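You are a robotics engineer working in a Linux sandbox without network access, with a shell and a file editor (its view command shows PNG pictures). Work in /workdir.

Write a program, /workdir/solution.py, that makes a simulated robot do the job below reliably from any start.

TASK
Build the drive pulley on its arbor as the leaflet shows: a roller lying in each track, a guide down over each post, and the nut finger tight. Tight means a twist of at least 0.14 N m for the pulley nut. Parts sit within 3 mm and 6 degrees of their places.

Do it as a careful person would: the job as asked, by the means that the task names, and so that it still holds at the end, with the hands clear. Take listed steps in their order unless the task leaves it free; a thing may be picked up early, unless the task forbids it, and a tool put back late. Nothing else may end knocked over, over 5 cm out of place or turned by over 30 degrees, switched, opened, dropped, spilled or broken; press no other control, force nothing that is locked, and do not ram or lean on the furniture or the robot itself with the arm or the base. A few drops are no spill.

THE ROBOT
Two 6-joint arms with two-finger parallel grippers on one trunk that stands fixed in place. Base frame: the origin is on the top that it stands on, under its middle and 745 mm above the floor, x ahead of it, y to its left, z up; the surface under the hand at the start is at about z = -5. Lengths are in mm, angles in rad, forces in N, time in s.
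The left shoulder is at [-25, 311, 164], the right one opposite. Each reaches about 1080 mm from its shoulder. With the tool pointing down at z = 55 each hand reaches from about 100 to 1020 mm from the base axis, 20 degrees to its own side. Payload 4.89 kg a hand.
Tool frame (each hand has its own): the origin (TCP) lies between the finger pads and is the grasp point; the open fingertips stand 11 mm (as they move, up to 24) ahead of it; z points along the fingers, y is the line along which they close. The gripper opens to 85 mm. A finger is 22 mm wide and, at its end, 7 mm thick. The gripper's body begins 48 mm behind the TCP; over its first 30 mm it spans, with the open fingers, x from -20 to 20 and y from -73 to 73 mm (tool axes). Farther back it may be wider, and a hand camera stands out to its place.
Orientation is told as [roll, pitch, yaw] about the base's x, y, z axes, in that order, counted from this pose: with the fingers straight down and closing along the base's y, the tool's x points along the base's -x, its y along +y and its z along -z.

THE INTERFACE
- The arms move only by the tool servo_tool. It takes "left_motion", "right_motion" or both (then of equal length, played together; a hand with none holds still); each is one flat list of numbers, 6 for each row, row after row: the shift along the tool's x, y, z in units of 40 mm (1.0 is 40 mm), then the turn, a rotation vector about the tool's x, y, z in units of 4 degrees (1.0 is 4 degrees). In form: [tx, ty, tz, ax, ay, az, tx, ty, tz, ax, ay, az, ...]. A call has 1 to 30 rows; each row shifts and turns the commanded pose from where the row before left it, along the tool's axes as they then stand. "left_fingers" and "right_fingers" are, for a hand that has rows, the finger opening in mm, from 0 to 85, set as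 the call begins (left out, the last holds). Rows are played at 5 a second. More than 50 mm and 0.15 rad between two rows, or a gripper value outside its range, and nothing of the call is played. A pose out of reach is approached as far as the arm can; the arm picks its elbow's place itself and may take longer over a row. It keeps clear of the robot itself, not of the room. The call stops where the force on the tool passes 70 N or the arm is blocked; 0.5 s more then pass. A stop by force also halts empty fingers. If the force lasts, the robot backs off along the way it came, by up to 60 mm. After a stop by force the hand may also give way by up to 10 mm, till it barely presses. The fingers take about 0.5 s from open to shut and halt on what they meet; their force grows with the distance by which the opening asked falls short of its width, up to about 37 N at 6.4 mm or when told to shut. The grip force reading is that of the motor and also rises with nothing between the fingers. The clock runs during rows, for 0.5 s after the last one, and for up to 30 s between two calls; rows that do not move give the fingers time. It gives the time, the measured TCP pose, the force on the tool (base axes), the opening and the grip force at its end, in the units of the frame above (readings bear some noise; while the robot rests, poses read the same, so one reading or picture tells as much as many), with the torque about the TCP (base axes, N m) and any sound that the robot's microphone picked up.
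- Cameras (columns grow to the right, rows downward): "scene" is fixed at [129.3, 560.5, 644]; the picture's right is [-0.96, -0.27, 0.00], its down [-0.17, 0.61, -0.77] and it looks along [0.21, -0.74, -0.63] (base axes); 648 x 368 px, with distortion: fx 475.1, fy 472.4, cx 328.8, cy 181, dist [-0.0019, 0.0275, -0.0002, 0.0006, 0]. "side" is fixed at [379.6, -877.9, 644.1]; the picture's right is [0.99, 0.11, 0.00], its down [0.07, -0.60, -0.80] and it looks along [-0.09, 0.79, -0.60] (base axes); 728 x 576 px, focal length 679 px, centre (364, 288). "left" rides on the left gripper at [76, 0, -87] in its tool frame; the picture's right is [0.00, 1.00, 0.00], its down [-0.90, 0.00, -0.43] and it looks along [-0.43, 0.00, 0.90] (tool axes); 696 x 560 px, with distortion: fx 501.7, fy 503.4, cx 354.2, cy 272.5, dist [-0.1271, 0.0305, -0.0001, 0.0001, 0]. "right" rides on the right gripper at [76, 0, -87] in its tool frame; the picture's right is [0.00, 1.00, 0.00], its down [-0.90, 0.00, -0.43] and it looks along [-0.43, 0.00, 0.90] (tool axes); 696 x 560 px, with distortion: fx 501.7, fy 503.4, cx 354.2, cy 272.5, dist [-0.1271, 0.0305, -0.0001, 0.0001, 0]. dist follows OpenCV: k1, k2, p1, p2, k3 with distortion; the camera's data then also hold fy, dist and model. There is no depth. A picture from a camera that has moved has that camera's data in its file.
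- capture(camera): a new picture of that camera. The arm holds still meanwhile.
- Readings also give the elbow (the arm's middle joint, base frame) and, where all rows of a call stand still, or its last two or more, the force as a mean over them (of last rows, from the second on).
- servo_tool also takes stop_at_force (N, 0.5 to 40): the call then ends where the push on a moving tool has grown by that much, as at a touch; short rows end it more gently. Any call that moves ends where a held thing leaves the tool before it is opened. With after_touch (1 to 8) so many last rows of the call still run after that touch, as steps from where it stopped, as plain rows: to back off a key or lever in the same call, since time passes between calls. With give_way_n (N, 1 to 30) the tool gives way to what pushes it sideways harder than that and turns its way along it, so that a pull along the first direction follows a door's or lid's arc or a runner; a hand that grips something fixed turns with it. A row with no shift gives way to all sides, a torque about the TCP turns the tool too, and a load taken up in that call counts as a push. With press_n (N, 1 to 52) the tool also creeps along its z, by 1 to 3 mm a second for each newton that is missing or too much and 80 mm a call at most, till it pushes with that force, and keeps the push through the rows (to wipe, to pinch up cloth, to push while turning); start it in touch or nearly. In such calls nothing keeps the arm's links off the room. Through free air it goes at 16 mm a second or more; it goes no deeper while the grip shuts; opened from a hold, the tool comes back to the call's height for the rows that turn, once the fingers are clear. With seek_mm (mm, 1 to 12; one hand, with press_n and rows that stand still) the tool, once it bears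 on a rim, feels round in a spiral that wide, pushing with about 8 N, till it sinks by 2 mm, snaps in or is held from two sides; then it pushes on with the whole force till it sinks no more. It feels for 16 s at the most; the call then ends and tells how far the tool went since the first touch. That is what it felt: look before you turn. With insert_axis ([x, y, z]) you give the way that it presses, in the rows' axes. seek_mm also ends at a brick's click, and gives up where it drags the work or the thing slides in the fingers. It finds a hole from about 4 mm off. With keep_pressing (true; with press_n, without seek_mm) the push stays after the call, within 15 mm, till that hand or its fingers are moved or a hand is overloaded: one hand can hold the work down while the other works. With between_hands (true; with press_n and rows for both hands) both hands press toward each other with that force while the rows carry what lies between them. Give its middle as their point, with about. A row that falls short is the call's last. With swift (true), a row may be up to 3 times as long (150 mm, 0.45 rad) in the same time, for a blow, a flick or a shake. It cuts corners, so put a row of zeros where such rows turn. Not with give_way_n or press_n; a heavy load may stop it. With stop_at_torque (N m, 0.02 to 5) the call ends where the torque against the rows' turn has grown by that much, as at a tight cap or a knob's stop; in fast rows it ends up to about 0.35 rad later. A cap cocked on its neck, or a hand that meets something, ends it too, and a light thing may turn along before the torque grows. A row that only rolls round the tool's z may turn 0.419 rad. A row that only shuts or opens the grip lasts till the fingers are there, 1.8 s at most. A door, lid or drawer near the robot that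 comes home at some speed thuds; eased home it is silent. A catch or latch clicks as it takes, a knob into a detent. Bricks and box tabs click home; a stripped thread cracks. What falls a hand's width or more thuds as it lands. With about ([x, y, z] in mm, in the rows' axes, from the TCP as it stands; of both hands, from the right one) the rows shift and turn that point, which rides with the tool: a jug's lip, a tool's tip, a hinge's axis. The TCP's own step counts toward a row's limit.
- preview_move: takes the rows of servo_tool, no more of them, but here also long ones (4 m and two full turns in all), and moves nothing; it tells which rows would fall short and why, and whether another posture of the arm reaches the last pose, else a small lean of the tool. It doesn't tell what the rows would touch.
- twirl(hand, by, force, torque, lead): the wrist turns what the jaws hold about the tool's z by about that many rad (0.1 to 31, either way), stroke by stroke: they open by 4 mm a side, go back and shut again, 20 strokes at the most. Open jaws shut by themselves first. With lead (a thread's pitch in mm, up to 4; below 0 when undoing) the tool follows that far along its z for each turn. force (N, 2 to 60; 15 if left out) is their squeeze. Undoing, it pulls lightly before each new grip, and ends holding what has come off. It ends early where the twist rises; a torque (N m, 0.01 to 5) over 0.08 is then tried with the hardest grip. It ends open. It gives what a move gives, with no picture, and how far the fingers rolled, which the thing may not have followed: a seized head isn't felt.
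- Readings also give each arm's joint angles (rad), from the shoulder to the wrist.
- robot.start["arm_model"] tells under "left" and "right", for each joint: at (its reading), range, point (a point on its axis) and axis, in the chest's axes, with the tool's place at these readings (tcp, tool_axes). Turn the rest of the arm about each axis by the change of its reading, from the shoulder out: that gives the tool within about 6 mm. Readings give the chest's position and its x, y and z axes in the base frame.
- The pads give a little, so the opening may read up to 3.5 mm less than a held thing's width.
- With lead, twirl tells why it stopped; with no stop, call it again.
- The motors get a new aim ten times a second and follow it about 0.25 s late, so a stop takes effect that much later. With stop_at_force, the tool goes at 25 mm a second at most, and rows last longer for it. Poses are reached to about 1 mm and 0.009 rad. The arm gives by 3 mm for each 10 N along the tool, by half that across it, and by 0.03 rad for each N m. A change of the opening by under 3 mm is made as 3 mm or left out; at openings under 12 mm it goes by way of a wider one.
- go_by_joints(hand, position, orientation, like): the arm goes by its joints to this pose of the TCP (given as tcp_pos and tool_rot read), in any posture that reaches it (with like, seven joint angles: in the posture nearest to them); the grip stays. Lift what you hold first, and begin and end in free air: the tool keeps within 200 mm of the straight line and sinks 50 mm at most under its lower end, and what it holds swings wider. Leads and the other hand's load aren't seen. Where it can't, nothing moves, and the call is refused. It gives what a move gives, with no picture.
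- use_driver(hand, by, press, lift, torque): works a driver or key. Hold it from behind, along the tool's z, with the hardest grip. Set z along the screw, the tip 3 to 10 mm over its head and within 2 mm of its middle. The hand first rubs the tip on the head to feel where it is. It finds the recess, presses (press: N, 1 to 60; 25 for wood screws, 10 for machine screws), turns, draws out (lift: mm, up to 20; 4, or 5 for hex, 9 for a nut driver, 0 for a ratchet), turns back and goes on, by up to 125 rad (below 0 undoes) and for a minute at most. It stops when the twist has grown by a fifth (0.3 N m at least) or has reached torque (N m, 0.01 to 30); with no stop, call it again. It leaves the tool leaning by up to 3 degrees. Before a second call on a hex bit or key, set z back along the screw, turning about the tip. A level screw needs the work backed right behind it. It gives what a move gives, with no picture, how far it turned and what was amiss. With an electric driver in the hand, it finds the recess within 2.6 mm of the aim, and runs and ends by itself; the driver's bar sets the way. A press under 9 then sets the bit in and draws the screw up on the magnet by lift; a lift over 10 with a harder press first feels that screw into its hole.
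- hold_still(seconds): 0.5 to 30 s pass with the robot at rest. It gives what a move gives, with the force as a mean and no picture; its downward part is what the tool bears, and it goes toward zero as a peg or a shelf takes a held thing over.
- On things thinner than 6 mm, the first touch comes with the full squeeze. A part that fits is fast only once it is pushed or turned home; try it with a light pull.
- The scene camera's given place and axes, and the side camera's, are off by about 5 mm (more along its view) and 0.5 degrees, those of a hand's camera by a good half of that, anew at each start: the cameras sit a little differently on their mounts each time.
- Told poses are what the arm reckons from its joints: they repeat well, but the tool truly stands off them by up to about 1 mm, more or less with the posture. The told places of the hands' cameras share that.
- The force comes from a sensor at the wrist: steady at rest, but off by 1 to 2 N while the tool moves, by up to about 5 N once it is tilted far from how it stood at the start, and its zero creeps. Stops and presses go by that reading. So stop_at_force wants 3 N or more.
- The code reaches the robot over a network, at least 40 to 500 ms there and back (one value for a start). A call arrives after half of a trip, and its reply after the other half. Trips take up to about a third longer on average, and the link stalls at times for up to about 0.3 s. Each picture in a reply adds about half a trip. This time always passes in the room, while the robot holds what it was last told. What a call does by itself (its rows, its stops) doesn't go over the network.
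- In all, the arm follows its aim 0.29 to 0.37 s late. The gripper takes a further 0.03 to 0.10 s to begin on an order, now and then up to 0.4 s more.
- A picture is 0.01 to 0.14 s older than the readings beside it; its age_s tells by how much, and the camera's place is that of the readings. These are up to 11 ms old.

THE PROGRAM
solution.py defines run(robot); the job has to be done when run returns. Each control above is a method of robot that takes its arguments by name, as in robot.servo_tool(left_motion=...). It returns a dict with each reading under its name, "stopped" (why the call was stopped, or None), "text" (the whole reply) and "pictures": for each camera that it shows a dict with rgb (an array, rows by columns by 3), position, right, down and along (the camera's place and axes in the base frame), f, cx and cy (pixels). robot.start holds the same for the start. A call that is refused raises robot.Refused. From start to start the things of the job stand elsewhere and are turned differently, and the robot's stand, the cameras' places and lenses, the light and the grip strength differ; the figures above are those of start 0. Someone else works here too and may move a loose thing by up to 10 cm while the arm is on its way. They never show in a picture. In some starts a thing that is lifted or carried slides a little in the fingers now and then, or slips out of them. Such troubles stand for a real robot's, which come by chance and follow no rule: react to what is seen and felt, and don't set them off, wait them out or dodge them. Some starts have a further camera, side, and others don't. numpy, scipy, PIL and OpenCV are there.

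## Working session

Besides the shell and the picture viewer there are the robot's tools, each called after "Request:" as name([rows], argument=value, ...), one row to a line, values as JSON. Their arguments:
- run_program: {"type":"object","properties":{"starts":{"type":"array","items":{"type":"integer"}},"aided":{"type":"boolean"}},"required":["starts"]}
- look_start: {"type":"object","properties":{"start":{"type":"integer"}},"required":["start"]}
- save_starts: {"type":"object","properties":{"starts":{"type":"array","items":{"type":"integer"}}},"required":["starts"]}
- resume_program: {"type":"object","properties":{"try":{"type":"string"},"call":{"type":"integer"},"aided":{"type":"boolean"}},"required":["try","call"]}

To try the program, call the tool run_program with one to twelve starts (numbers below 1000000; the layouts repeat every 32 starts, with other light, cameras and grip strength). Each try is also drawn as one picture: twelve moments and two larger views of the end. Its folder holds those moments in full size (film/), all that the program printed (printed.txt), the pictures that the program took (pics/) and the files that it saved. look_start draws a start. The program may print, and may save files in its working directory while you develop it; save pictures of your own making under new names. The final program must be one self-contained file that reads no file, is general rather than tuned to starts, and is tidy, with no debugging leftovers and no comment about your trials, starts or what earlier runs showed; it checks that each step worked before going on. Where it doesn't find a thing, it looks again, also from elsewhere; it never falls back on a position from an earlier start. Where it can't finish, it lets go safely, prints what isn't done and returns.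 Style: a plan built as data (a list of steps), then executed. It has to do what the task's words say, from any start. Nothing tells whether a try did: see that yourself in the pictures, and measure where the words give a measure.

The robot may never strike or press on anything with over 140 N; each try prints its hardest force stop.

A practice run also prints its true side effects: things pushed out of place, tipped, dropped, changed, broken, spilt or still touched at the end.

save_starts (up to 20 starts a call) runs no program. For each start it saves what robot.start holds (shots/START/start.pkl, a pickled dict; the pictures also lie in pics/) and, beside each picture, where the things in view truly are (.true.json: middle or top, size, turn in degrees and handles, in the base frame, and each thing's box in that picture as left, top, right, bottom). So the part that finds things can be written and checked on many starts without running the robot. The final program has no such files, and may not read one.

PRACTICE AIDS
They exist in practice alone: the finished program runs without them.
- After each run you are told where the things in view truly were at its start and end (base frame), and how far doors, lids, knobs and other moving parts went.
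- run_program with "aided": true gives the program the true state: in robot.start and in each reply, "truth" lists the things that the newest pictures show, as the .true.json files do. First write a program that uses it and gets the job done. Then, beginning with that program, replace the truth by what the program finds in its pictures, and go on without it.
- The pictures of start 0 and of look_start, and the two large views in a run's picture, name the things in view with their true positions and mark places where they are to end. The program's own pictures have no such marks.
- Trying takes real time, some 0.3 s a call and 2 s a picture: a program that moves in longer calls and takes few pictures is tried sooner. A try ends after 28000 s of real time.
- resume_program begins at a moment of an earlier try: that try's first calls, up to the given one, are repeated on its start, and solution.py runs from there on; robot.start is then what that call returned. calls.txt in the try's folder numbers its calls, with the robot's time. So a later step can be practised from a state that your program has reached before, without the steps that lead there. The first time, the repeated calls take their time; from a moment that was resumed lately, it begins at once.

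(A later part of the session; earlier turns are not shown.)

```bash
cd /workdir && cat src/50_rig.py src/60_bench.py
```

```text
# ---------------------------------------------------------------- moving about

BODY_MARGIN, ROOM_MARGIN, TRAVEL_MARGIN = 6.0, 12.0, 14.0
PARKINGS = [(swing, reach, 430.0, 0.0, 0.0, 0.0) for swing, reach in
            ((-1.2, 380), (-0.8, 380), (-1.7, 380), (-0.4, 380), (-2.3, 380), (0.0, 360), (-2.8, 380), (0.35, 340),
             (0.7, 340))]


def line(start, end, step=40.0, swing=0.13):
    """Poses along a straight line, without the first."""
    rotation = turn_of(start[:3, :3].T @ end[:3, :3])
    shift = end[:3, 3] - start[:3, 3]
    count = max(1, int(np.ceil(max(length(shift) / step, length(rotation) / swing))))
    return [pose(start[:3, 3] + shift * k / count, start[:3, :3] @ turn(rotation * k / count))
            for k in range(1, count + 1)]


def rows_through(start, tools):
    rows = []
    for before, after in zip([start, *tools], tools):
        step = inverse(before) @ after
        rows += [*step[:3, 3] / 40, *np.degrees(turn_of(step[:3, :3])) / 4]
    return [float(value) for value in rows]


def spaced(tools, step, swing):
    """Thins a dense path out to rows that are no longer than given, and shorter at its ends."""
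    shifts = length(np.diff(tools[:, :3, 3], axis=0))
    turns = np.linalg.norm(np.diff(tools[:, :3, :3], axis=0), axis=(1, 2)) / np.sqrt(2)
    progress = np.r_[0, np.cumsum(np.maximum(shifts / step, turns / swing))]
    paces = np.r_[0.5, np.ones(max(0, int(np.ceil(progress[-1] - 1.4)))), 0.6, 0.3]
    marks = np.cumsum(paces)[:-1] * progress[-1] / paces.sum()
    return tools[np.unique(np.r_[np.searchsorted(progress, marks), len(tools) - 1])]


class Rig:
    """The robot, and what it knows of the room."""

    def __init__(self, robot):
        self.robot = robot
        self.arms = [Arm(name, robot.start) for name in ("right", "left")]
        self.active = self.arms[0]
        self.parked = set()
        self.calibrated = {}
        self.things = []
        self.table = -5.0         # roughly; it is measured on the arbor's base
        self.unseen_up_to = 275.0    # anything may stand this high until the table has been looked over
        self.wall = None          # (outward direction, distance)

    def other(self, arm):
        return self.arms[1 - self.arms.index(arm)]

    def note(self, reply):
        for arm in self.arms:
            arm.read(reply)
        return reply

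    # ---- clearances

    def robot_room(self, arm, tools, opening):
        """The room to spare from the mast, the arm's own links, the wall and the leaflet, for each pose."""
        upper, forearm, wrist = arm.link_balls(tools)
        hand = self._hand(arm, tools, opening, coarse=True)
        whole = np.concatenate([upper[:, 6:], forearm, wrist, hand], 1)
        room = np.min([gap_between(whole, MAST), gap_between(np.concatenate([wrist, hand], 1), upper),
                       gap_between(hand, forearm[:, :-1])], axis=0) - BODY_MARGIN
        if self.wall is not None:
            room = np.minimum(room, (self.wall[1] - whole[..., :3] @ self.wall[0] - whole[..., 3])[:, 8:].min(1))
        for thing in self.things:
            if thing.kind is LEAFLET:
                room = np.minimum(room, (thing.distance(whole[..., :3]) - whole[..., 3]).min(1) - ROOM_MARGIN)
        return np.where(arm.reaches(tools), room, -np.inf)

    def room_from_other(self, arm, tools, opening, other_tool):
        whole = np.concatenate([*arm.link_balls(tools), self._hand(arm, tools, opening, coarse=True)], 1)
        return gap_between(whole, self.other(arm).all_balls(other_tool)) - BODY_MARGIN

    def gap_to_things(self, arm, tools, opening, ignore=()):
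        """The gap between the hand, with its load, and the things on the table, for each pose."""
        hand = np.concatenate([self._hand(arm, tools, opening), arm.link_balls(tools)[2]], 1)
        gaps = hand[..., 2] - hand[..., 3] - self.table - self.unseen_up_to
        for thing in self.things:
            near = length(hand[..., :3] - thing.place) - hand[..., 3] < thing.kind.radius + 20
            if thing not in ignore and near.any():
                gaps[near] = np.minimum(gaps[near], thing.distance(hand[near][:, :3]) - hand[near][:, 3])
        return gaps.min(1)

    @staticmethod
    def _hand(arm, tools, opening, coarse=False):
        hand = hand_balls(opening)
        if arm.load:
            hull = arm.load.kind.hull
            hand = np.vstack([hand, balls(carry_points(arm.load.frame, hull[::1 + len(hull) // 90]), 0)])
        if coarse:
            hand = np.vstack([hand[hand[:, 3] > 0], hand[hand[:, 3] == 0][::9]])
        places = np.einsum("nij,mj->nmi", tools[:, :3, :3], hand[:, :3]) + tools[:, None, :3, 3]
        return np.concatenate([places, np.broadcast_to(hand[:, 3:], places.shape[:2] + (1,))], -1)

    # ---- routes

    def route(self, arm, goal, opening, other_tool):
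        """The lowest clear way to a pose, or None."""
        def rooms(tools):
            robot = np.minimum(self.robot_room(arm, tools, opening),
                               self.room_from_other(arm, tools, opening, other_tool))
            return np.array([robot.min(), self.gap_to_things(arm, tools, opening).min() - TRAVEL_MARGIN])

        ends = np.array([arm.tool, goal])
        needed = np.minimum(rooms(ends) - 2, [8, 0])
        heights = ends[:, 2, 3]
        share = np.linspace(0, 1, 600)
        for rise, bulge in itertools.product((None, 0, 35, 75, 130, 200, 290), (0, -80, 80, -170, 170)):
            lifted = ends.copy()
            if rise is not None:
                lifted[:, 2, 3] = heights.max() + rise
            postures = np.linspace(*arm.posture(lifted), len(share))
            postures[:, 1] += bulge * np.sin(PI * share)
            across = arm.tools(postures)
            across[:, 2, 3] = np.linspace(*lifted[:, 2, 3], len(share))
            path = np.concatenate([np.linspace(ends[0], lifted[0], 200), across, np.linspace(lifted[1], ends[1], 200)])
            if arm.reaches(path[200:]).all() and (rooms(spaced(path, 20, 0.12)) >= needed).all():
                return list(spaced(path, 34 if arm.load else 39, 0.13))
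        return None

    def accepts(self, arm, tools):
        """Whether the robot's own check lets the arm pass through these poses."""
        tools = tools[::-(1 + len(tools) // 30)][::-1]
        try:
            reply = self.robot.preview_move(**{arm.name + "_motion": rows_through(arm.aim, tools)})
        except self.robot.Refused:
            return False
        return not any("would fall short" in key for key in reply)

    def stands_for(self, arm, tools, opening):
        """The poses in which the other arm may wait while this one takes the given poses."""
        other = self.other(arm)
        stands = other.tools(np.array(PARKINGS))
        stands = list(stands[self.robot_room(other, stands, other.opening) > 15]) if self.wall else []
        if other in self.parked or not stands:
            stands.insert(0, other.tool)
        return [stand for stand in stands if self.room_from_other(arm, np.array(tools), opening, stand).min() > 0]

    def travel(self, arm, goal, then=(), fingers=None, sight=None):
        """Goes to a pose, with room left for the poses that follow. Tells whether there was a way."""
        other = self.other(arm)
        opening = arm.opening if fingers is None else fingers
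        for stand in self.stands_for(arm, [goal, *then], opening):
            if sight is not None and gap_between(sight, other.all_balls(stand)) < 0:
                continue
            way = self.route(arm, goal, opening, stand)
            if way is None:
                continue
            if stand is not other.tool:
                aside = self.route(other, stand, other.opening, arm.tool)
                if aside is None or not self.accepts(other, aside):
                    continue
                self.move(other, aside)
                self.parked.add(other)
            if not self.accepts(arm, way + list(then)):
                return False
            self.active = arm
            self.parked.discard(arm)
            self.move(arm, way + [goal], fingers)
            return True
        return False

    # ---- motion

    def play(self, arm, tools, fingers=None, **options):
        """Plays rows through the given poses. Gives the reason if they were stopped."""
        if fingers is not None:
            options[arm.name + "_fingers"] = float(fingers)
        for first in range(0, len(tools), 30):
            batch = tools[first:first + 30]
            options[arm.name + "_motion"] = rows_through(arm.aim, batch)
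            reply = self.note(self.robot.servo_tool(**options))
            arm.reckon_aim(batch[-1])
            if reply["stopped"] or length(arm.tool[:3, 3] - batch[-1][:3, 3]) > 9:
                return reply["stopped"] or "the arm fell short"
        return None

    def move(self, arm, tools, fingers=None):
        stopped = self.play(arm, tools, fingers)
        if stopped:
            raise Setback(stopped)

    def set_fingers(self, arm, opening):
        self.play(arm, [arm.aim] * 3, opening)

    # ---- looking

    def snap(self, arm):
        picture = self.robot.capture(camera=arm.name)["pictures"][arm.name]
        other = self.other(arm)
        return View(picture, arm, np.vstack([MAST, other.all_balls(other.tool), arm.link_balls(arm.tool)[0]]))

    def look_at(self, target, distance, arms=None, like=None, unlike=(), spot=18.0):
        """Takes a picture of a point from above: with a tool turned as `like`, if possible, and from
        elsewhere than the eyes `unlike`. Gives None if no hand can get a clear sight of it."""
        leans = [0 * Z] + [turn(Z * k * PI / 4) @ X * lean for lean in (0.25, 0.5, 0.75) for k in range(8)]
        axes = np.array([turn(lean) @ turn(Z * k * PI / 6) @ FINGERS_DOWN @ turn(Y * CAMERA_TILT)
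                         for lean in leans for k in range(12)])
        eyes = target - distance * axes @ CAMERA_AXIS
        tools = np.array([pose(eye - axis @ CAMERA_PLACE, axis) for eye, axis in zip(eyes, axes)])
        cost = 4 * np.repeat(length(np.array(leans)), 12) + 1.5 * np.arccos(np.clip(-axes[:, 2, 2], -1, 1))
        if like is not None:
            cost = 10 * np.linalg.norm(axes - like, axis=(1, 2))
        for eye in unlike:
            cost += 12 * np.maximum(0, 0.45 - length(unit(eyes - target) - unit(eye - target)))
        choices = []
        for arm in arms or self.calibrated or self.arms:
            spin = abs(arm.posture(tools)[:, 5] - arm.posture(arm.tool)[5])
            choices += [(cost[k] + 0.2 * spin[k] + 1.2 * (arm is not self.active), k, arm)
                        for k in np.flatnonzero(arm.reaches(tools))]
        tries = 0
        for _, k, arm in sorted(choices, key=lambda choice: choice[0]):
            tool = tools[k:k + 1]
            sight = np.linspace([*target + 10 * Z, spot], [*eyes[k], 0], 14)
            in_the_way = [thing.distance(sight[2:, :3]) - sight[2:, 3] for thing in self.things
                          if length(thing.place[:2] - target[:2]) > 15 and thing.kind.radius > 50]
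            if (self.robot_room(arm, tool, WIDE_OPEN) < 8 or self.gap_to_things(arm, tool, WIDE_OPEN) < TRAVEL_MARGIN
                    or gap_between(sight, np.vstack([MAST, arm.link_balls(tool[0])[0]])) < 0
                    or np.min(in_the_way, initial=0) < -4):
                continue
            if self.travel(arm, tools[k], fingers=WIDE_OPEN, sight=sight):
                return self.snap(arm)
            tries += 1
            if tries == 25:
                break
        return None


# ---------------------------------------------------------------- keeping track of the table

FAR, NEAR = 470.0, 250.0
FIXTURES = (ARBOR, LEAFLET, RING_BOARD, ROLLER_BOARD, RAIL)
LARGE_PARTS, SMALL_PARTS = (HALF, PLATE), (SPACER, BUSH, ROLLER, GUIDE, WASHER, NUT)
FIRST_LOOKS = [(320, -60), (300, -280), (300, 200), (520, -150), (520, 150)]                   # in the base frame
OVERVIEW = [(0, 0), (130, -300), (-150, -280), (-200, 0), (-150, 280), (130, 300), (170, 0)]    # in the arbor's frame
CALIBRATION = [(-1.5, 0.0, 235), (-0.5, -0.3, 235), (0.0, 0.44, 420), (0.5, 0.75, 235), (1.5, 0.0, 235)]
WALL_BEHIND_ARBOR = 500.0


class Bench(Rig):
    """Finds out, and keeps track of, what lies where."""

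    def one(self, kind):
        """The surest thing of a kind; the one on the arbor, if there is one."""
        return max((thing for thing in self.things if thing.kind is kind), default=None,
                   key=lambda thing: thing.fitted + thing.score)

    def loose(self, *kinds):
        return [thing for thing in self.things if thing.kind in kinds and not thing.fitted]

    def neighbours(self, thing):
        return [other for other in self.things if other is not thing and other.kind is not LEAFLET
                and length(other.place - thing.place) < other.kind.radius + thing.kind.radius + 40]

    def beside_arbor(self, x, y):
        return carry_points(self.one(ARBOR).frame, np.array([x, y, 0.0]))

    def find_arbor(self):
        views = [self.snap(arm) for arm in self.arms]
        if max(view.colours["mat"][view.open].mean() for view in views) < 0.03:
            raise Setback("neither hand is over the work table")
        for arm in self.arms:
            self.move(arm, line(arm.tool, shifted(arm.tool, Z * max(3, 400 - arm.tool[2, 3]))))
        for x, y in FIRST_LOOKS:
            view = self.look_at(np.array([x, y, self.table]), FAR)
            for arbor in recognise([ARBOR], view, self.table, []) if view else []:
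                around = view.project(carry_points(arbor.frame, np.c_[circle(95), np.zeros(48)]))
                if arbor.score > 0.5 and view.at(view.colours["mat"], around).mean() > 0.35:
                    arbor.frame = arbor.frame @ spun(PI * (arbor.frame[0, 0] < 0))
                    self.things.append(arbor)
                    return
        raise Setback("the arbor was not found")

    def find_surroundings(self):
        arbor, views = self.one(ARBOR), []
        self.wall = arbor.frame[:3, 0], arbor.frame[:3, 0] @ arbor.place + WALL_BEHIND_ARBOR
        for y in (-170, 170, 0, -330, 330):
            views += filter(None, [self.look_at(self.beside_arbor(200, y), FAR)])
            leaflet = find_leaflet(views, arbor) if len(views) > 1 else None
            if leaflet:
                self.things.append(leaflet)
                self.unseen_up_to = 50.0
                return
        raise Setback("the leaflet's stand was not found, so the hands cannot keep clear of it")

    def calibrate(self):
        """Measures the arbor and the mounts of the hand cameras together, from several sides."""
        arbor = self.one(ARBOR)
        for arm in (self.other(self.active), self.active):
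            facing = heading(arbor.place - arm.base)
            views = [self.look_at(arbor.place + 25 * Z, distance, [arm], turn(Z * (facing + yaw)) @ FINGERS_DOWN
                                  @ turn(Y * tilt)) for yaw, tilt, distance in CALIBRATION]
            views = list(filter(None, views))
            if len(views) < 4:
                continue
            measured = arbor
            for reach in (7, 3, 1):
                measured = fit(measured, views, UPRIGHT, reach, arm=arm)
            if np.median([match(measured, view, view.relief([])) for view in views]) < 0.4:
                continue
            if not self.calibrated:
                arbor.frame, self.table = measured.frame, measured.place[2]
            self.calibrated[arm] = measured.place - arbor.place
        if not self.calibrated:
            raise Setback("the hand cameras could not be calibrated on the arbor")

    def survey(self):
        views = [self.look_at(self.beside_arbor(x, y), FAR) for x, y in OVERVIEW]
        views, standing = list(filter(None, views)), list(self.things)
        boards = [board for view in views for board in recognise((RING_BOARD, ROLLER_BOARD), view, self.table, standing)]
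        for board in sorted(boards, key=lambda board: -board.score):
            if board.score > 0.5 and not self.one(board.kind):
                self.things.append(board)
        for view in views:
            self.study(view)
        self.unseen_up_to = 0.0

    def study(self, view):
        """Brings what is known of the loose parts up to date with a picture. Gives those that it shows."""
        shown = []
        for kinds in (LARGE_PARTS, SMALL_PARTS):
            known = self.loose(*kinds)
            hiders = [thing for thing in self.things if thing not in self.loose(*kinds, *SMALL_PARTS, RAIL)]
            seen = recognise(kinds, view, self.table, hiders)
            for old in known:
                rivals = [new for new in seen if new.overlaps(old)]
                if self.in_plain_sight(old, view) or any(new.score > old.score for new in rivals):
                    self.things.remove(old)
                else:
                    seen = [new for new in seen if new not in rivals]
            self.things += seen
            shown += seen
        return shown

    def in_plain_sight(self, thing, view):
        if length(thing.place - view.eye) > 1.3 * NEAR:
            return False
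        hull = carry_points(thing.frame, thing.kind.hull)
        free = view.open & (view.relief(self.neighbours(thing)) < thing.top + 3)
        return view.at(free, view.project(hull)).mean() > 0.75

    def seek(self, kind):
        """Yields loose things of a kind, each with a close picture of it, looking ever farther afield."""
        places = [self.beside_arbor(x, y) for x, y, _ in
                  sorted(grid(np.arange(-340, 341, 170), np.arange(-500, 501, 200), [0]), key=length)]
        looks = [(self.beside_arbor(x, y), FAR) for x, y in OVERVIEW] + [(place, 1.2 * NEAR) for place in places]
        eyes, examined = [], []
        while True:
            fresh = [thing for thing in self.loose(kind) if sum(length(thing.place - at) < 12 for at in examined) < 2]
            if fresh:
                place = max(fresh, key=self.handiness).place
                examined.append(place)
                view = self.look_at(place, NEAR, unlike=eyes[-1:], spot=min(kind.radius + 4, 40))
            elif looks:
                place, view = None, self.look_at(*looks.pop(0))
            else:
                return
            if view:
                eyes.append(view.eye)
                for thing in self.study(view):
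                    if thing.kind is kind and place is not None and length(thing.place - place) < 25:
                        yield thing, view

    def handiness(self, thing):
        """Sure finds come first, and those that lie where the work is to be done."""
        return thing.score + 0.3 * (length((thing.place - self.one(ARBOR).place)[:2]) < 85)
```

```bash
cd /workdir && cat src/70_hands.py src/80_job.py
```

```text
# ---------------------------------------------------------------- picking and placing

@dataclass
class Grip:
    """How the fingers take a kind of part, in its own frame."""
    closings: list       # (direction, width) in which it is held to be fitted
    tips: float          # how far the fingertips then stay above its origin
    others: list = field(default_factory=list)    # further closings, good for moving it on the table
    reversible: bool = True
    leans: tuple = (0.0,)    # leaning lets a corner of each finger dip into a gap


def around(count, width, phase=0.0):
    return [(np.r_[way, 0], width) for way in circle(1, count, phase=phase)]


GRIPS = {
    SPACER: Grip(around(24, 38), -2.5),
    BUSH: Grip(around(24, 22), 0.0),
    HALF: Grip(around(6, 35, PI / 6), 23.3, reversible=False, leans=(-0.55, 0.55)),
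    ROLLER: Grip([(Z, 17), (-Z, 17)], 2.0, around(24, 20)),
    PLATE: Grip(around(12, 26.6), 4.2, reversible=False),
    GUIDE: Grip(around(2, 20, PI / 2), 2.0, around(2, 16), reversible=False),
    WASHER: Grip(around(24, 28), -4.0),
    NUT: Grip(around(6, 19), -2.8, around(6, 21, PI / 6)),
}
HOVER = 50.0
TOUCH = 5.0


@dataclass
class Grasp:
    arm: Arm
    frame: np.ndarray    # of the tool, in the thing's frame
    width: float
    cost: float
    down: np.ndarray = None    # the side on which the thing is to be set down; None if it can be fitted as held
    opening: float = WIDE_OPEN


def pinch(closing, approach, width, tips):
    """The tool's frame with the middle of its fingertips at a point."""
    return pose(tips - approach * fingertip(width), np.array([np.cross(closing, approach), closing, approach]).T)


def backed_off(tool, distance):
    return shifted(tool, -distance * tool[:3, 2])


def tilted_approaches(thing, closing, tilts):
    """Directions across a closing, in the thing's frame, tilted from the steepest."""
    down = -thing.frame[2, :3]
    if abs(down @ closing) > 0.72:
        return []
    return [turn(closing * tilt) @ unit(down - closing * (down @ closing)) for tilt in tilts]


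def slant(thing, direction):
    """The angle between straight down and a direction in the thing's frame."""
    return np.arccos(np.clip(-thing.frame[2, :3] @ direction, -1, 1))


def fitting_grasps(arm, thing):
    """The grasps in which a part can go onto the arbor."""
    grip = GRIPS[thing.kind]
    for closing, width in grip.closings:
        if thing.kind is ROLLER:
            approaches = tilted_approaches(thing, closing, np.arange(-3, 4) * 0.25)
        else:
            approaches = [-Z, Z][:1 + grip.reversible]
        for straight, lean in itertools.product(approaches, grip.leans):
            approach = turn(closing * lean) @ straight
            tips = 11 * lean * np.cross(closing, straight) - grip.tips * straight
            if slant(thing, approach) < 0.85:
                yield Grasp(arm, pinch(closing, approach, width, tips), width, 4 * slant(thing, straight))


def shifting_grasps(arm, thing):
    """The grasps in which a part can be set down on a free spot, turned nearer to the way it is fitted."""
    grip = GRIPS[thing.kind]
    for closing, width in grip.closings + grip.others if thing.kind.topples else []:
        for approach in tilted_approaches(thing, closing, (-0.95, -0.8, -0.65, -0.4, -0.2, 0, 0.2, 0.4, 0.65, 0.8, 0.95)):
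            if thing.kind is ROLLER:
                sides = [(unit(approach * [1, 1, 0]), 0)] if abs(approach[2]) < 0.95 else []
            else:
                sides = [(-Z, 0), (Z, 0)][:1 + grip.reversible]
            if thing.kind is GUIDE:
                sides += [(side, 12) for side, _ in around(4, 0)]
            for down, still_to_do in sides + [(unit(np.cross(closing, np.cross(closing, thing.frame[2, :3]))), 24)]:
                last_tilt = np.arccos(np.clip(down @ approach, -1, 1))
                if last_tilt > 1.0 or abs(down @ closing) > 0.1:
                    continue
                cost = (12 + still_to_do + 3 * slant(thing, approach) ** 2 + 3 * last_tilt ** 2
                        + 10 * abs(thing.frame[2, :3] @ closing))
                for depth in (4.5, 1.5, -1.0, -3.5):
                    yield Grasp(arm, pinch(closing, approach, width, depth * approach), width, cost - depth / 2, down)


def standing_on(kind, down, place):
    """A frame in which a thing stands at a place with a direction of its own pointing down."""
    axes = Rotation.align_vectors([-Z], [down])[0].as_matrix()
    return pose(place - Z * (kind.hull @ axes[2]).min(), axes)


class Hands(Bench):
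    """Takes parts up and sets them down."""

    def grasps(self, thing):
        """Yields the grasps for which there is room, the best first."""
        grasps = [grasp for arm in self.calibrated for sort in (fitting_grasps, shifting_grasps)
                  for grasp in sort(arm, thing)]
        for grasp in grasps:
            arm, tool = grasp.arm, thing.frame @ grasp.frame
            grasp.cost += 0.25 * abs(arm.posture(tool)[5] - arm.posture(arm.tool)[5]) + 1.0 * (arm is not self.active)
        grasps.sort(key=lambda grasp: grasp.cost)
        ready = []
        for grasp in grasps:
            while ready and ready[0].cost < grasp.cost:
                yield ready.pop(0)
            if self.size_up(grasp, thing):
                ready = sorted(ready + [grasp], key=lambda grasp: grasp.cost)
        yield from ready

    def size_up(self, grasp, thing):
        """Tells whether there is room for a grasp; chooses its opening, and adds to its cost where it is tight."""
        arm, tool = grasp.arm, self.grasp_pose(grasp, thing)
        way = np.array([backed_off(tool, back) for back in (0, 3, 7, 12, 20, 32, HOVER)])
        room = self.robot_room(arm, way[[0, -1]], grasp.width + 14).min()
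        if room < 0:
            return False
        if grasp.down is not None:
            last = standing_on(thing.kind, grasp.down, Z * self.table) @ grasp.frame
            if self.gap_to_things(arm, last[None], grasp.width, ignore=self.things) < 0.7:
                return False
        lifted = np.array([shifted(step, Z * max(0.0, 3 - self.gap_to_things(arm, way[:1], grasp.width, self.things)[0]))
                           for step in way])
        choices = []
        for spare in (14, 9, 5):
            if self.gap_to_things(arm, way, grasp.width + spare, ignore=[thing]).min() > 0.2:
                gap = self.gap_to_things(arm, lifted, grasp.width + spare, ignore=[thing]).min()
                choices.append((min(gap, 2.8, spare / 2 - 1) + 0.02 * spare, spare))
        if not choices or self.gap_to_things(arm, way[:1], grasp.width, ignore=[thing]) < 0.1:
            return False
        ease, spare = max(choices)
        sight = np.linspace(thing.place, carry_points(way[-1], CAMERA_PLACE), 30)[2:]
        hidden = any(other.distance(sight).min() < 8 for other in self.neighbours(thing))
        grasp.opening = grasp.width + spare
        grasp.cost += 1.5 * (3.1 - ease) + 0.1 * max(0.0, 15 - room) + 2 * hidden
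        return bool(self.stands_for(arm, way[[0, -1]], grasp.opening))

    def grasp_pose(self, grasp, thing):
        """The tool's pose for a grasp; the fingertips stop short of whatever a flat ring lies on."""
        tool = thing.frame @ grasp.frame
        if self.lies_flat(thing):
            return backed_off(tool, thing.foot + 0.4 - tool[2, 3] + fingertip(grasp.width))
        return tool

    def lies_flat(self, thing):
        return thing.kind in (SPACER, WASHER) and thing.foot < self.table + RAIL_TOP - 4

    def settled(self, thing):
        """The thing, stood square if it nearly is."""
        up = thing.frame[2, :3]
        squares = [X, Y, Z, -X, -Y, -Z] + ([unit(up * [1, 1, 0])] if thing.kind.folds == 0 else [])
        square = max(squares, key=lambda way: way @ up)
        if square @ up > np.cos(0.1):
            thing.frame = thing.frame @ pose(axes=turn(np.cross(square, up)))
        return thing

    def note_rail(self, ring):
        board = self.one(RING_BOARD)
        if board and board.distance(ring.place) < 15 and all(rail.distance(ring.place) > 8 for rail in self.loose(RAIL)):
            self.things.append(Thing(RAIL, pose([*ring.place[:2], self.table], board.frame[:3, :3])))

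    def reach_for(self, thing, views):
        """Hovers over a thing and measures it from there. Gives the grasp, or None if there is none."""
        if thing.kind in (SPACER, WASHER) and not self.lies_flat(thing):
            self.note_rail(thing)
        for _ in range(3):
            self.settled(thing)
            for grasp in itertools.islice(self.grasps(thing), 40):
                tool = self.grasp_pose(grasp, thing)
                if self.travel(grasp.arm, backed_off(tool, HOVER), [tool], grasp.opening):
                    break
            else:
                return None
            view, others = self.snap(grasp.arm), self.neighbours(thing)
            views = views + [view]
            found = fit(fit(thing, views, UPRIGHT, 5, others), views, ANYHOW, 1.5, others)
            if match(found, view, view.relief(others)) < 0.8 * LEAST_MATCH:
                raise Setback(f"the {thing.kind.name} is no longer as it was seen")
            thing.frame = fit(self.settled(found), views, UPRIGHT, 1, others).frame
            if self.size_up(grasp, thing) and self.accepts(grasp.arm, [self.grasp_pose(grasp, thing)]):
                return grasp
        return None

    def take(self, thing, grasp):
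        arm, tool = grasp.arm, self.grasp_pose(grasp, thing)
        above = backed_off(tool, 30)
        self.move(arm, line(arm.tool, above, 12) + [above], grasp.opening)
        if self.lies_flat(thing):
            tool = self.feel_for_depth(arm, tool, grasp.width)
        elif self.advance(arm, tool, tool[:3, 2]) > 1.5:
            self.withdraw(arm)
            raise Setback(f"the fingers met something on their way to the {thing.kind.name}")
        self.set_fingers(arm, grasp.width - 7)
        if not -4.5 < arm.opening - grasp.width < 1.5:
            self.let_go(arm, grasp.opening)
            raise Setback(f"the fingers missed the {thing.kind.name}")
        self.things.remove(thing)
        arm.load = Thing(thing.kind, pose(local_points(arm.tool, thing.place) * [1, 0, 1], grasp.frame[:3, :3].T))
        if thing.kind is ROLLER and grasp.down is None:
            arm.load.frame[:3, :3] = np.array([Z, X, Y]).T
        self.grip_width = arm.opening
        self.snap(arm)
        self.move(arm, line(arm.tool, shifted(arm.tool, 30 * Z), 10))
        self.check_hold(arm)

    def feel_for_depth(self, arm, tool, width):
        """Sets the fingertips on what lies below the grasp, and lifts them so that they just clear it when shut."""
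        if self.advance(arm, backed_off(tool, -4.5), tool[:3, 2]) > 8:
            self.withdraw(arm)
            raise Setback("the fingers met something too early")
        tool = backed_off(arm.tool, fingertip(width) - fingertip(arm.opening) + 0.3)
        self.move(arm, [backed_off(tool, 3), tool, tool])
        return tool

    def advance(self, arm, goal, way=-Z, force=TOUCH):
        """Goes to a pose along a line, slowly at the end, unless something is felt. Gives the distance left."""
        distance = way @ (goal - arm.tool)[:3, 3]
        marks = [mark for mark in [*np.arange(distance - 2.5, 8, -5), 6, 4.8, 3.6, 2.3] if mark < distance - 1]
        self.play(arm, [shifted(goal, -mark * way) for mark in marks + [0, 0]], stop_at_force=force)
        return way @ (goal - arm.tool)[:3, 3]

    def withdraw(self, arm, distance=HOVER):
        self.move(arm, [backed_off(arm.aim, back) for back in [3, *np.arange(10, distance - 3, 14), distance, distance]])

    def let_go(self, arm, opening, distance=HOVER):
        arm.load = None
        self.set_fingers(arm, opening)
        self.withdraw(arm, distance)

    def check_hold(self, arm):
        if arm.opening < self.grip_width - 2.5:
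            raise Setback(f"the {arm.load.kind.name} slipped out of the fingers")

    def measure_hold(self, arm):
        """Measures how the load sits in the fingers. Gives the picture."""
        self.check_hold(arm)
        view = self.snap(arm)
        freedoms = np.diag([3, 0.5, 0.02, 0.001, 0.001, 0.1]) @ np.kron(np.eye(2), arm.tool[:3, :3].T)
        held = fit(arm.held, [view], freedoms, 2)
        arm.load.frame = inverse(arm.tool) @ held.frame
        return view

    def free_spots(self, kind, near):
        spots = np.array([self.beside_arbor(x, y) for x, y, _ in grid(range(-120, 150, 30), range(-330, 331, 30), [0])])
        room = np.min([thing.distance(spots + 5 * Z) for thing in self.things] + [length(spots) - 150]
                      + [length((spots - arm.base)[:, :2]) - 200 for arm in self.arms], axis=0) - kind.radius
        return [spots[k] for k in np.argsort(0.05 * length(spots - near) - np.minimum(room, 70))[:12] if room[k] > 15]

    def set_down(self, arm, down):
        """Sets the load down on a free spot of the table, on the side given."""
        kind, opening = arm.load.kind, self.grip_width + 12
        for spot in self.free_spots(kind, arm.held.place):
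            rests = [nudged(standing_on(kind, down, spot), np.r_[0, 0, 0, Z * k * PI / 8]) for k in range(16)]
            rest = self.carry(arm, rests, 25.0, opening)
            if rest is not None:
                self.measure_hold(arm)
                tool = rest @ inverse(arm.load.frame)
                self.move(arm, line(arm.tool, shifted(tool, 15 * Z)))
                self.advance(arm, shifted(tool, -2 * Z), force=4.0)
                self.things.append(Thing(kind, arm.held.frame, 1.0))
                self.let_go(arm, opening)
                return
        raise Setback(f"there is no free spot for the {kind.name}")

    def carry(self, arm, frames, height, opening, ignore=()):
        """Brings the load to a height above the handiest of some frames, and gives that, or None."""
        tools = np.array(frames) @ inverse(arm.load.frame)
        raised = pose(Z * height) @ tools
        room = np.minimum(self.robot_room(arm, tools, opening), self.robot_room(arm, raised, opening))
        gaps = self.gap_to_things(arm, pose(8 * Z) @ tools, opening, ignore)
        spins = arm.posture(tools)[:, 5]
        cost = 0.3 * abs(spins - arm.posture(arm.tool)[5]) + 0.4 * abs(spins) - 0.05 * np.clip(room, 0, 30)
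        for k in np.argsort(cost):
            if room[k] > 0 and gaps[k] > 6 and self.travel(arm, raised[k], [tools[k]]):
                return frames[k]
        return None


# ---------------------------------------------------------------- the job

@dataclass
class Seat:
    """Where a part belongs."""
    kind: Kind
    host: Kind           # what it is lined up with
    frame: np.ndarray    # in the host's frame
    turns: int           # how many ways round the upright it may sit
    narrows: tuple = ()  # the heights above the table at which its underside meets a close fit
    torque: float = 0.0


class Builder(Hands):
    """Puts the pulley together."""

    def seat_frame(self, seat):
        frame = self.one(seat.host).frame @ seat.frame
        if not seat.frame[:2, 3].any():
            frame[:2, 3] = self.one(ARBOR).place[:2]
        return frame

    def fetch(self, kind):
        """Takes up a part the way it is to be fitted, if need be after shifting it. Gives the arm."""
        for _ in range(4):
            for thing, view in self.seek(kind):
                grasp = self.reach_for(thing, [view])
                if grasp:
                    break
            else:
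                raise Setback(f"no {kind.name} was found within reach")
            self.take(thing, grasp)
            if grasp.down is None:
                return grasp.arm
            self.set_down(grasp.arm, grasp.down)
        raise Setback(f"the {kind.name} could not be brought the right way up")

    def measure_stack(self, view, load=()):
        stack = [thing for thing in self.things if thing.fitted or thing.kind is ARBOR]
        for thing in stack:
            if thing.kind in (ARBOR, HALF, PLATE):
                others = self.neighbours(thing) + list(load)
                thing.frame = fit(thing, [view], ON_LEVEL * 0.1, 1.5, others).frame

    def mount(self, seat):
        arm = self.fetch(seat.kind)
        stack = [thing for thing in self.things if thing.fitted or thing.kind is ARBOR]
        ways = [np.r_[0, 0, 0, Z * k * 2 * PI / seat.turns] for k in range(seat.turns)]
        frames = [nudged(self.seat_frame(seat), way) for way in ways]
        foot = Thing(seat.kind, frames[0]).foot - self.table
        chosen = self.carry(arm, frames, ARBOR_TIP + 16 - foot, self.grip_width + 8, stack)
        if chosen is None:
            raise Setback(f"there is no way to bring the {seat.kind.name} to its seat")
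        way = next(way for way, frame in zip(ways, frames) if frame is chosen)
        view = self.measure_hold(arm)
        self.measure_stack(view, [arm.held])
        goal = nudged(self.seat_frame(seat), way) @ inverse(arm.load.frame)
        self.lower(arm, goal, [height - foot for height in seat.narrows], seat)
        part = Thing(seat.kind, nudged(self.seat_frame(seat), way), fitted=True)
        self.things.append(part)
        self.let_go(arm, self.grip_width + (6 if seat.kind is ROLLER else 10), ARBOR_TIP + 20 - foot)
        self.snap(arm)

    def lower(self, arm, goal, stages, seat):
        self.move(arm, line(arm.tool, pose([*goal[:2, 3], arm.tool[2, 3] - 3], goal[:3, :3])))
        for stage in stages:
            self.advance(arm, shifted(goal, Z * (stage + 5)))
            if self.advance(arm, shifted(goal, Z * (stage - 4))) > 1.5 and not seat.torque:
                self.play(arm, [arm.aim] * 3, press_n=10, seek_mm=3)
        if not seat.torque:
            self.advance(arm, shifted(arm.tool, Z * (goal[2, 3] - arm.tool[2, 3] - 1.5)))
        if seat.torque:
            for _ in range(3):
                reply = self.note(self.robot.twirl(hand=arm.name, by=30, torque=seat.torque, lead=THREAD_PITCH))
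                arm.aim = arm.tool
                if reply["stopped"]:
                    break


def on_half(angle, radius, height, axes=None):
    return spun(angle) @ pose([radius, 0, height], axes)


SHAFT = (ARBOR_TIP, SHOULDER)
PLAN = [
    ("find the arbor", Builder.find_arbor),
    ("find the leaflet's stand", Builder.find_surroundings),
    ("calibrate the hand cameras", Builder.calibrate),
    ("look the table over", Builder.survey),
    ("put the spacer ring on the arbor", Builder.mount, Seat(SPACER, ARBOR, pose(32.5 * Z), 24, SHAFT)),
    ("put the bush on the spacer ring", Builder.mount, Seat(BUSH, ARBOR, pose(51.2 * Z), 24, SHAFT)),
    ("put the pulley half over the bush", Builder.mount, Seat(HALF, ARBOR, pose(34 * Z), 24, (ARBOR_TIP, 68.5))),
    *[(f"lay a roller in track {k + 1}", Builder.mount,
       Seat(ROLLER, HALF, on_half((k + 0.5) * PI / 3, 28.2, 23.5, turn(Z * PI / 2) @ turn(ON_SIDE)), 2, (77, 56)))
      for k in range(6)],
    ("put the ramp plate on", Builder.mount, Seat(PLATE, HALF, pose(34.5 * Z), 3, SHAFT)),
    *[(f"push a guide down over post {k + 1}", Builder.mount,
       Seat(GUIDE, HALF, on_half(k * 2 * PI / 3, 41.7, 36.8), 1, (77, 71))) for k in range(3)],
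    ("put the washer on", Builder.mount, Seat(WASHER, ARBOR, pose(82 * Z), 24, (ARBOR_TIP,))),
    ("screw the nut finger tight", Builder.mount, Seat(NUT, ARBOR, pose(89.2 * Z), 24, (ARBOR_TIP,), 0.25)),
]


def run(robot):
    builder = Builder(robot)
    for number, (words, action, *arguments) in enumerate(PLAN):
        try:
            action(builder, *arguments)
        except Setback as setback:
            print(f"Could not {words}: {setback}.")
            return
    print("The pulley is built.")
```

```bash
cd /workdir && cat dev/hooks.py dev/data.py dev/ed.py dev/build.sh dev/lg.sh
```

```text
# ======== development hooks
import pickle, time, traceback
np.set_printoptions(suppress=True, precision=2, linewidth=170)
import builtins
LOG = open('log.txt', 'w')
def print(*a):
    builtins.print(*a, file=LOG, flush=True)
    if not str(a[0]).startswith(' '): builtins.print(*a)
DEV = {'n': 0, 'tag': '', 'truth': None}
_init = View.__init__
def _vinit(self, picture, arm, bodies):
    _init(self, picture, arm, bodies)
    DEV['n'] += 1; self.n = DEV['n']
    d = {k: v for k, v in picture.items() if k != 'rgb'}
    pickle.dump(dict(picture=d, arm=arm.name, tool=arm.tool, opening=arm.opening, mount=arm.mount, bodies=bodies, truth=DEV['truth'],
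                     png=cv2.imencode('.png', self.rgb)[1], tag=DEV['tag'], load=arm.load and (arm.load.kind.name, arm.load.frame),
                     things=[(t.kind.name, t.frame, t.fitted) for t in DEV['rig'].things], table=DEV['rig'].table), open('v%03d.pkl' % DEV['n'], 'wb'))
    print('  view', DEV['n'], arm.name, DEV['tag'], 'eye', self.eye.round())
View.__init__ = _vinit
class Spy:
    def __init__(s, robot): s.r = robot; s.start = robot.start; s.Refused = robot.Refused; s.calls = 0
    def __getattr__(s, name):
        def call(**kw):
            r = getattr(s.r, name)(**kw); s.calls += 1
            if name == 'capture': DEV['truth'] = r.get('truth')
            elif name == 'preview_move':
                for k in r:
                    if 'short' in k: print('  #%d preview' % s.calls, k, str(r[k])[:150])
            else:
                h = kw.get('hand') or ('left' if 'left_motion' in kw else 'right')
                known = ('left_', 'right_', 'chest', 'clock', 'text', 'pictures', 'stopped', 'truth', 'left joints', 'right joints')
                print('  #%d' % s.calls, name, h, len(kw.get(h + '_motion', [])) // 6, {k: v for k, v in kw.items() if 'motion' not in k and k != 'hand'} or '', r[h + '_tcp_pos'], 'F', r[h + '_force'], 'o', r[h + '_opening'], 't', r['clock'],
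                      (r['stopped'] or '').replace('the force on the tool changed by as much as was asked','TOUCH').split('; the commanded')[0][:200], {k: v for k, v in r.items() if not k.startswith(known)} or '')
            return r
        return call
_rinit = Rig.__init__
def _riginit(self, robot):
    DEV['rig'] = self; _rinit(self, Spy(robot))
Rig.__init__ = _riginit
def rv(F): return np.degrees(turn_of(F[:3,:3])).round(1)
def wrap(cls, name, after=None, before=None):
    f = getattr(cls, name)
    def g(self, *a, **k):
        old = DEV['tag']; DEV['tag'] = name; t = time.process_time(); b = before(self, *a, **k) if before else None
        try: r = f(self, *a, **k)
        except Setback as e:
            if not hasattr(e, 'told'): e.told = 1; print('! #%d v%d %s: %s' % (self.robot.calls, DEV['n'], name, str(e)[:90]))
            raise
        finally: DEV['tag'] = old
        print(' >', name, 'cpu %.1f' % (time.process_time() - t), *(after(self, r, b, *a, **k) if after else ()))
        return r
    setattr(cls, name, g)
    for i, s in enumerate(PLAN):
        if s[1] is f: PLAN[i] = (s[0], g, *s[2:])
def tl(ts): return ['%s%s%.2f' % (t.kind.name.split()[-1 if t.kind not in (ROLLER, SPACER) else -2], t.place.round().astype(int), t.score) for t in ts]
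wrap(Bench, 'find_arbor'); wrap(Bench, 'find_surroundings')
wrap(Bench, 'calibrate', lambda s, r, b: [s.one(ARBOR).place, {a.name: a.mount * [1, 1, 1, 57, 57, 57] for a in s.calibrated}, list(s.calibrated.values())])
wrap(Bench, 'survey', lambda s, r, b: tl(s.things))
wrap(Bench, 'study', lambda s, r, b, v: tl(r))
wrap(Hands, 'reach_for', lambda s, r, b, t, v: [t.kind.name, t.place, 'moved', t.place - b[:3, 3], rv(t.frame @ inverse(b)), 'foot %.1f' % (t.foot - s.table), r and (r.arm.name, round(r.cost, 1), r.opening, r.down)], lambda s, t, v: t.frame.copy())
wrap(Hands, 'take'); wrap(Hands, 'set_down')
wrap(Hands, 'measure_hold', lambda s, r, b, a: [a.load.place - b[:3, 3], rv(a.load.frame @ inverse(b))], lambda s, a: a.load.frame.copy())
wrap(Builder, 'measure_stack', lambda s, r, b, *a: ['%s %s %s' % (t.kind.name, t.place - F[:3, 3], rv(t.frame @ inverse(F))[2]) for t, F in b if t.frame is not F], lambda s, *a: [(t, t.frame) for t in s.things])
wrap(Builder, 'lower', lambda s, r, b, arm, goal, *a: ['off goal', arm.tool[:3, 3] - goal[:3, 3]])
wrap(Builder, 'mount', lambda s, r, b, seat: [seat.kind.name, '=' * 30])
_run = run
def run(robot):
    t = time.process_time()
    try: _run(robot)
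    except Exception: print('CRASH', traceback.format_exc()[-700:])
    print('cpu %.0f views %d calls %d' % (time.process_time() - t, DEV['n'], DEV['rig'].robot.calls))
from mock import *
from sheet import sheet
import os,re
START=pickle.load(open('/workdir/shots/0/start.pkl','rb'))
KINDS={k.name:k for k in list(globals().values()) if isinstance(k,Kind)}
def load_view(f,arms=None):
    d=pickle.load(open(f,'rb')); a=Arm(d['arm'],START) if arms is None else arms.setdefault(d['arm'],Arm(d['arm'],START))
    a.tool=d['tool']; a.opening=d['opening']; a.mount=d['mount'].copy()
    v=View({**d['picture'],'rgb':cv2.imdecode(d['png'],1)},a,d['bodies']); v.d=d; v.name=f[-22:]; return v
def load_run(r):
    arms={}; return [load_view(f,arms) for f in sorted(glob.glob(f'/workdir/runs/{r}/v*.pkl'))]
def bgr(v): return v.rgb[:,:,::-1].copy()
RUNS=['008_start0','008_start8']+['009_start%d'%k for k in (25,2,4,10,14,15,20,21,23,24,28,30)]
def from_truth(t):
    k=KINDS[t['name']]; c=np.array(t['centre']); y=np.radians(t['yaw']); lo,hi=t['foot_top_z']
    if k in(LEAFLET,RING_BOARD,ROLLER_BOARD): return Thing(k,pose([*c[:2],lo],turn(Z*(y+PI/2))))
    if k in(HALF,PLATE): return Thing(k,pose([*c[:2],lo],turn(Z*(y+PI/6))))
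    if k is ROLLER and hi-lo>18.5: return Thing(k,pose(c,turn(Z*y)@turn(Y*PI/2)))
    if k is BUSH and t['tilt']>45: return Thing(k,pose(c,turn(Z*y)@turn(X*PI/2)))
    return Thing(k,pose(c,turn(Z*y)))
def run_truth(vs):
    out={}
    for v in vs:
        for t in v.d['truth'] or []: out[(t['name'],tuple(np.round(np.array(t['centre'][:2])/4)))]=t
    return [from_truth(t) for t in out.values() if t['name'] in KINDS]
def overlay(v,things,scale=1,crop=None,hiders=(),labels=True,gamma=.75):
    im=(255*(bgr(v)/255.)**gamma).astype(np.uint8); im[~v.open]=im[~v.open]*0.7+np.array([40,0,0])
    lo=np.zeros(2,int)
    if crop is not None:
        c=v.project(crop[0]); r=crop[1]*v.scale(crop[0]); lo=np.rint(c-r).astype(int); n=int(2*r)
        im=cv2.warpAffine(im,np.float32([[1,0,-lo[0]],[0,1,-lo[1]]]),(n,n)); scale=crop[2]/n
    im=cv2.resize(im,None,fx=scale,fy=scale,interpolation=cv2.INTER_CUBIC)
    for t in things:
        P,_=outline(t,v,v.relief([h for h in hiders if h is not t]))
        for q in (v.project(carry_points(t.frame,P))-lo+.5)*scale-.5: cv2.circle(im,tuple(int(round(x)) for x in q),1 if scale>2.5 else 0,(255,0,255),-1)
        if labels and len(P): cv2.putText(im,t.kind.name.split()[-1 if t.kind not in(ROLLER,SPACER) else -2]+(' %.2f'%t.score if getattr(t,'score',0) else ''),tuple(int(x) for x in (v.project(t.place)-lo)*scale+12),0,.4,(0,255,255),1)
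    return im
def load_old(n,R='005_start11'):
    d=pickle.load(open(f'/workdir/runs/{R}/{n}.pkl','rb')); return d
def sub(f,*pairs):
    import glob
    f=glob.glob('/workdir/src/%s*'%f)[0] if f[0].isdigit() else f
    s=open(f).read()
    for a,b in zip(pairs[::2],pairs[1::2]):
        if isinstance(a,tuple):
            i=s.index(a[0]); j=s.index(a[1],i) if a[1] else len(s); s=s[:i]+b+s[j:]
        else:
            assert a in s,(f,a); s=s.replace(a,b)
    open(f,'w').write(s)
cd /workdir; cat src/*.py dev/hooks.py > solution.py; python -c "import solution"; rm -rf __pycache__
sed -n '/> survey/,$p' /workdir/runs/$1/log.txt | grep -v '> s[tu]' | sed 's/servo_tool //; s/stopped in row//; s/(right hand)//; s/(left hand)//; s/_fingers//; s/stop_at_force/saf/; s/np.float64//g' | cut -c1-${2:-200}
```

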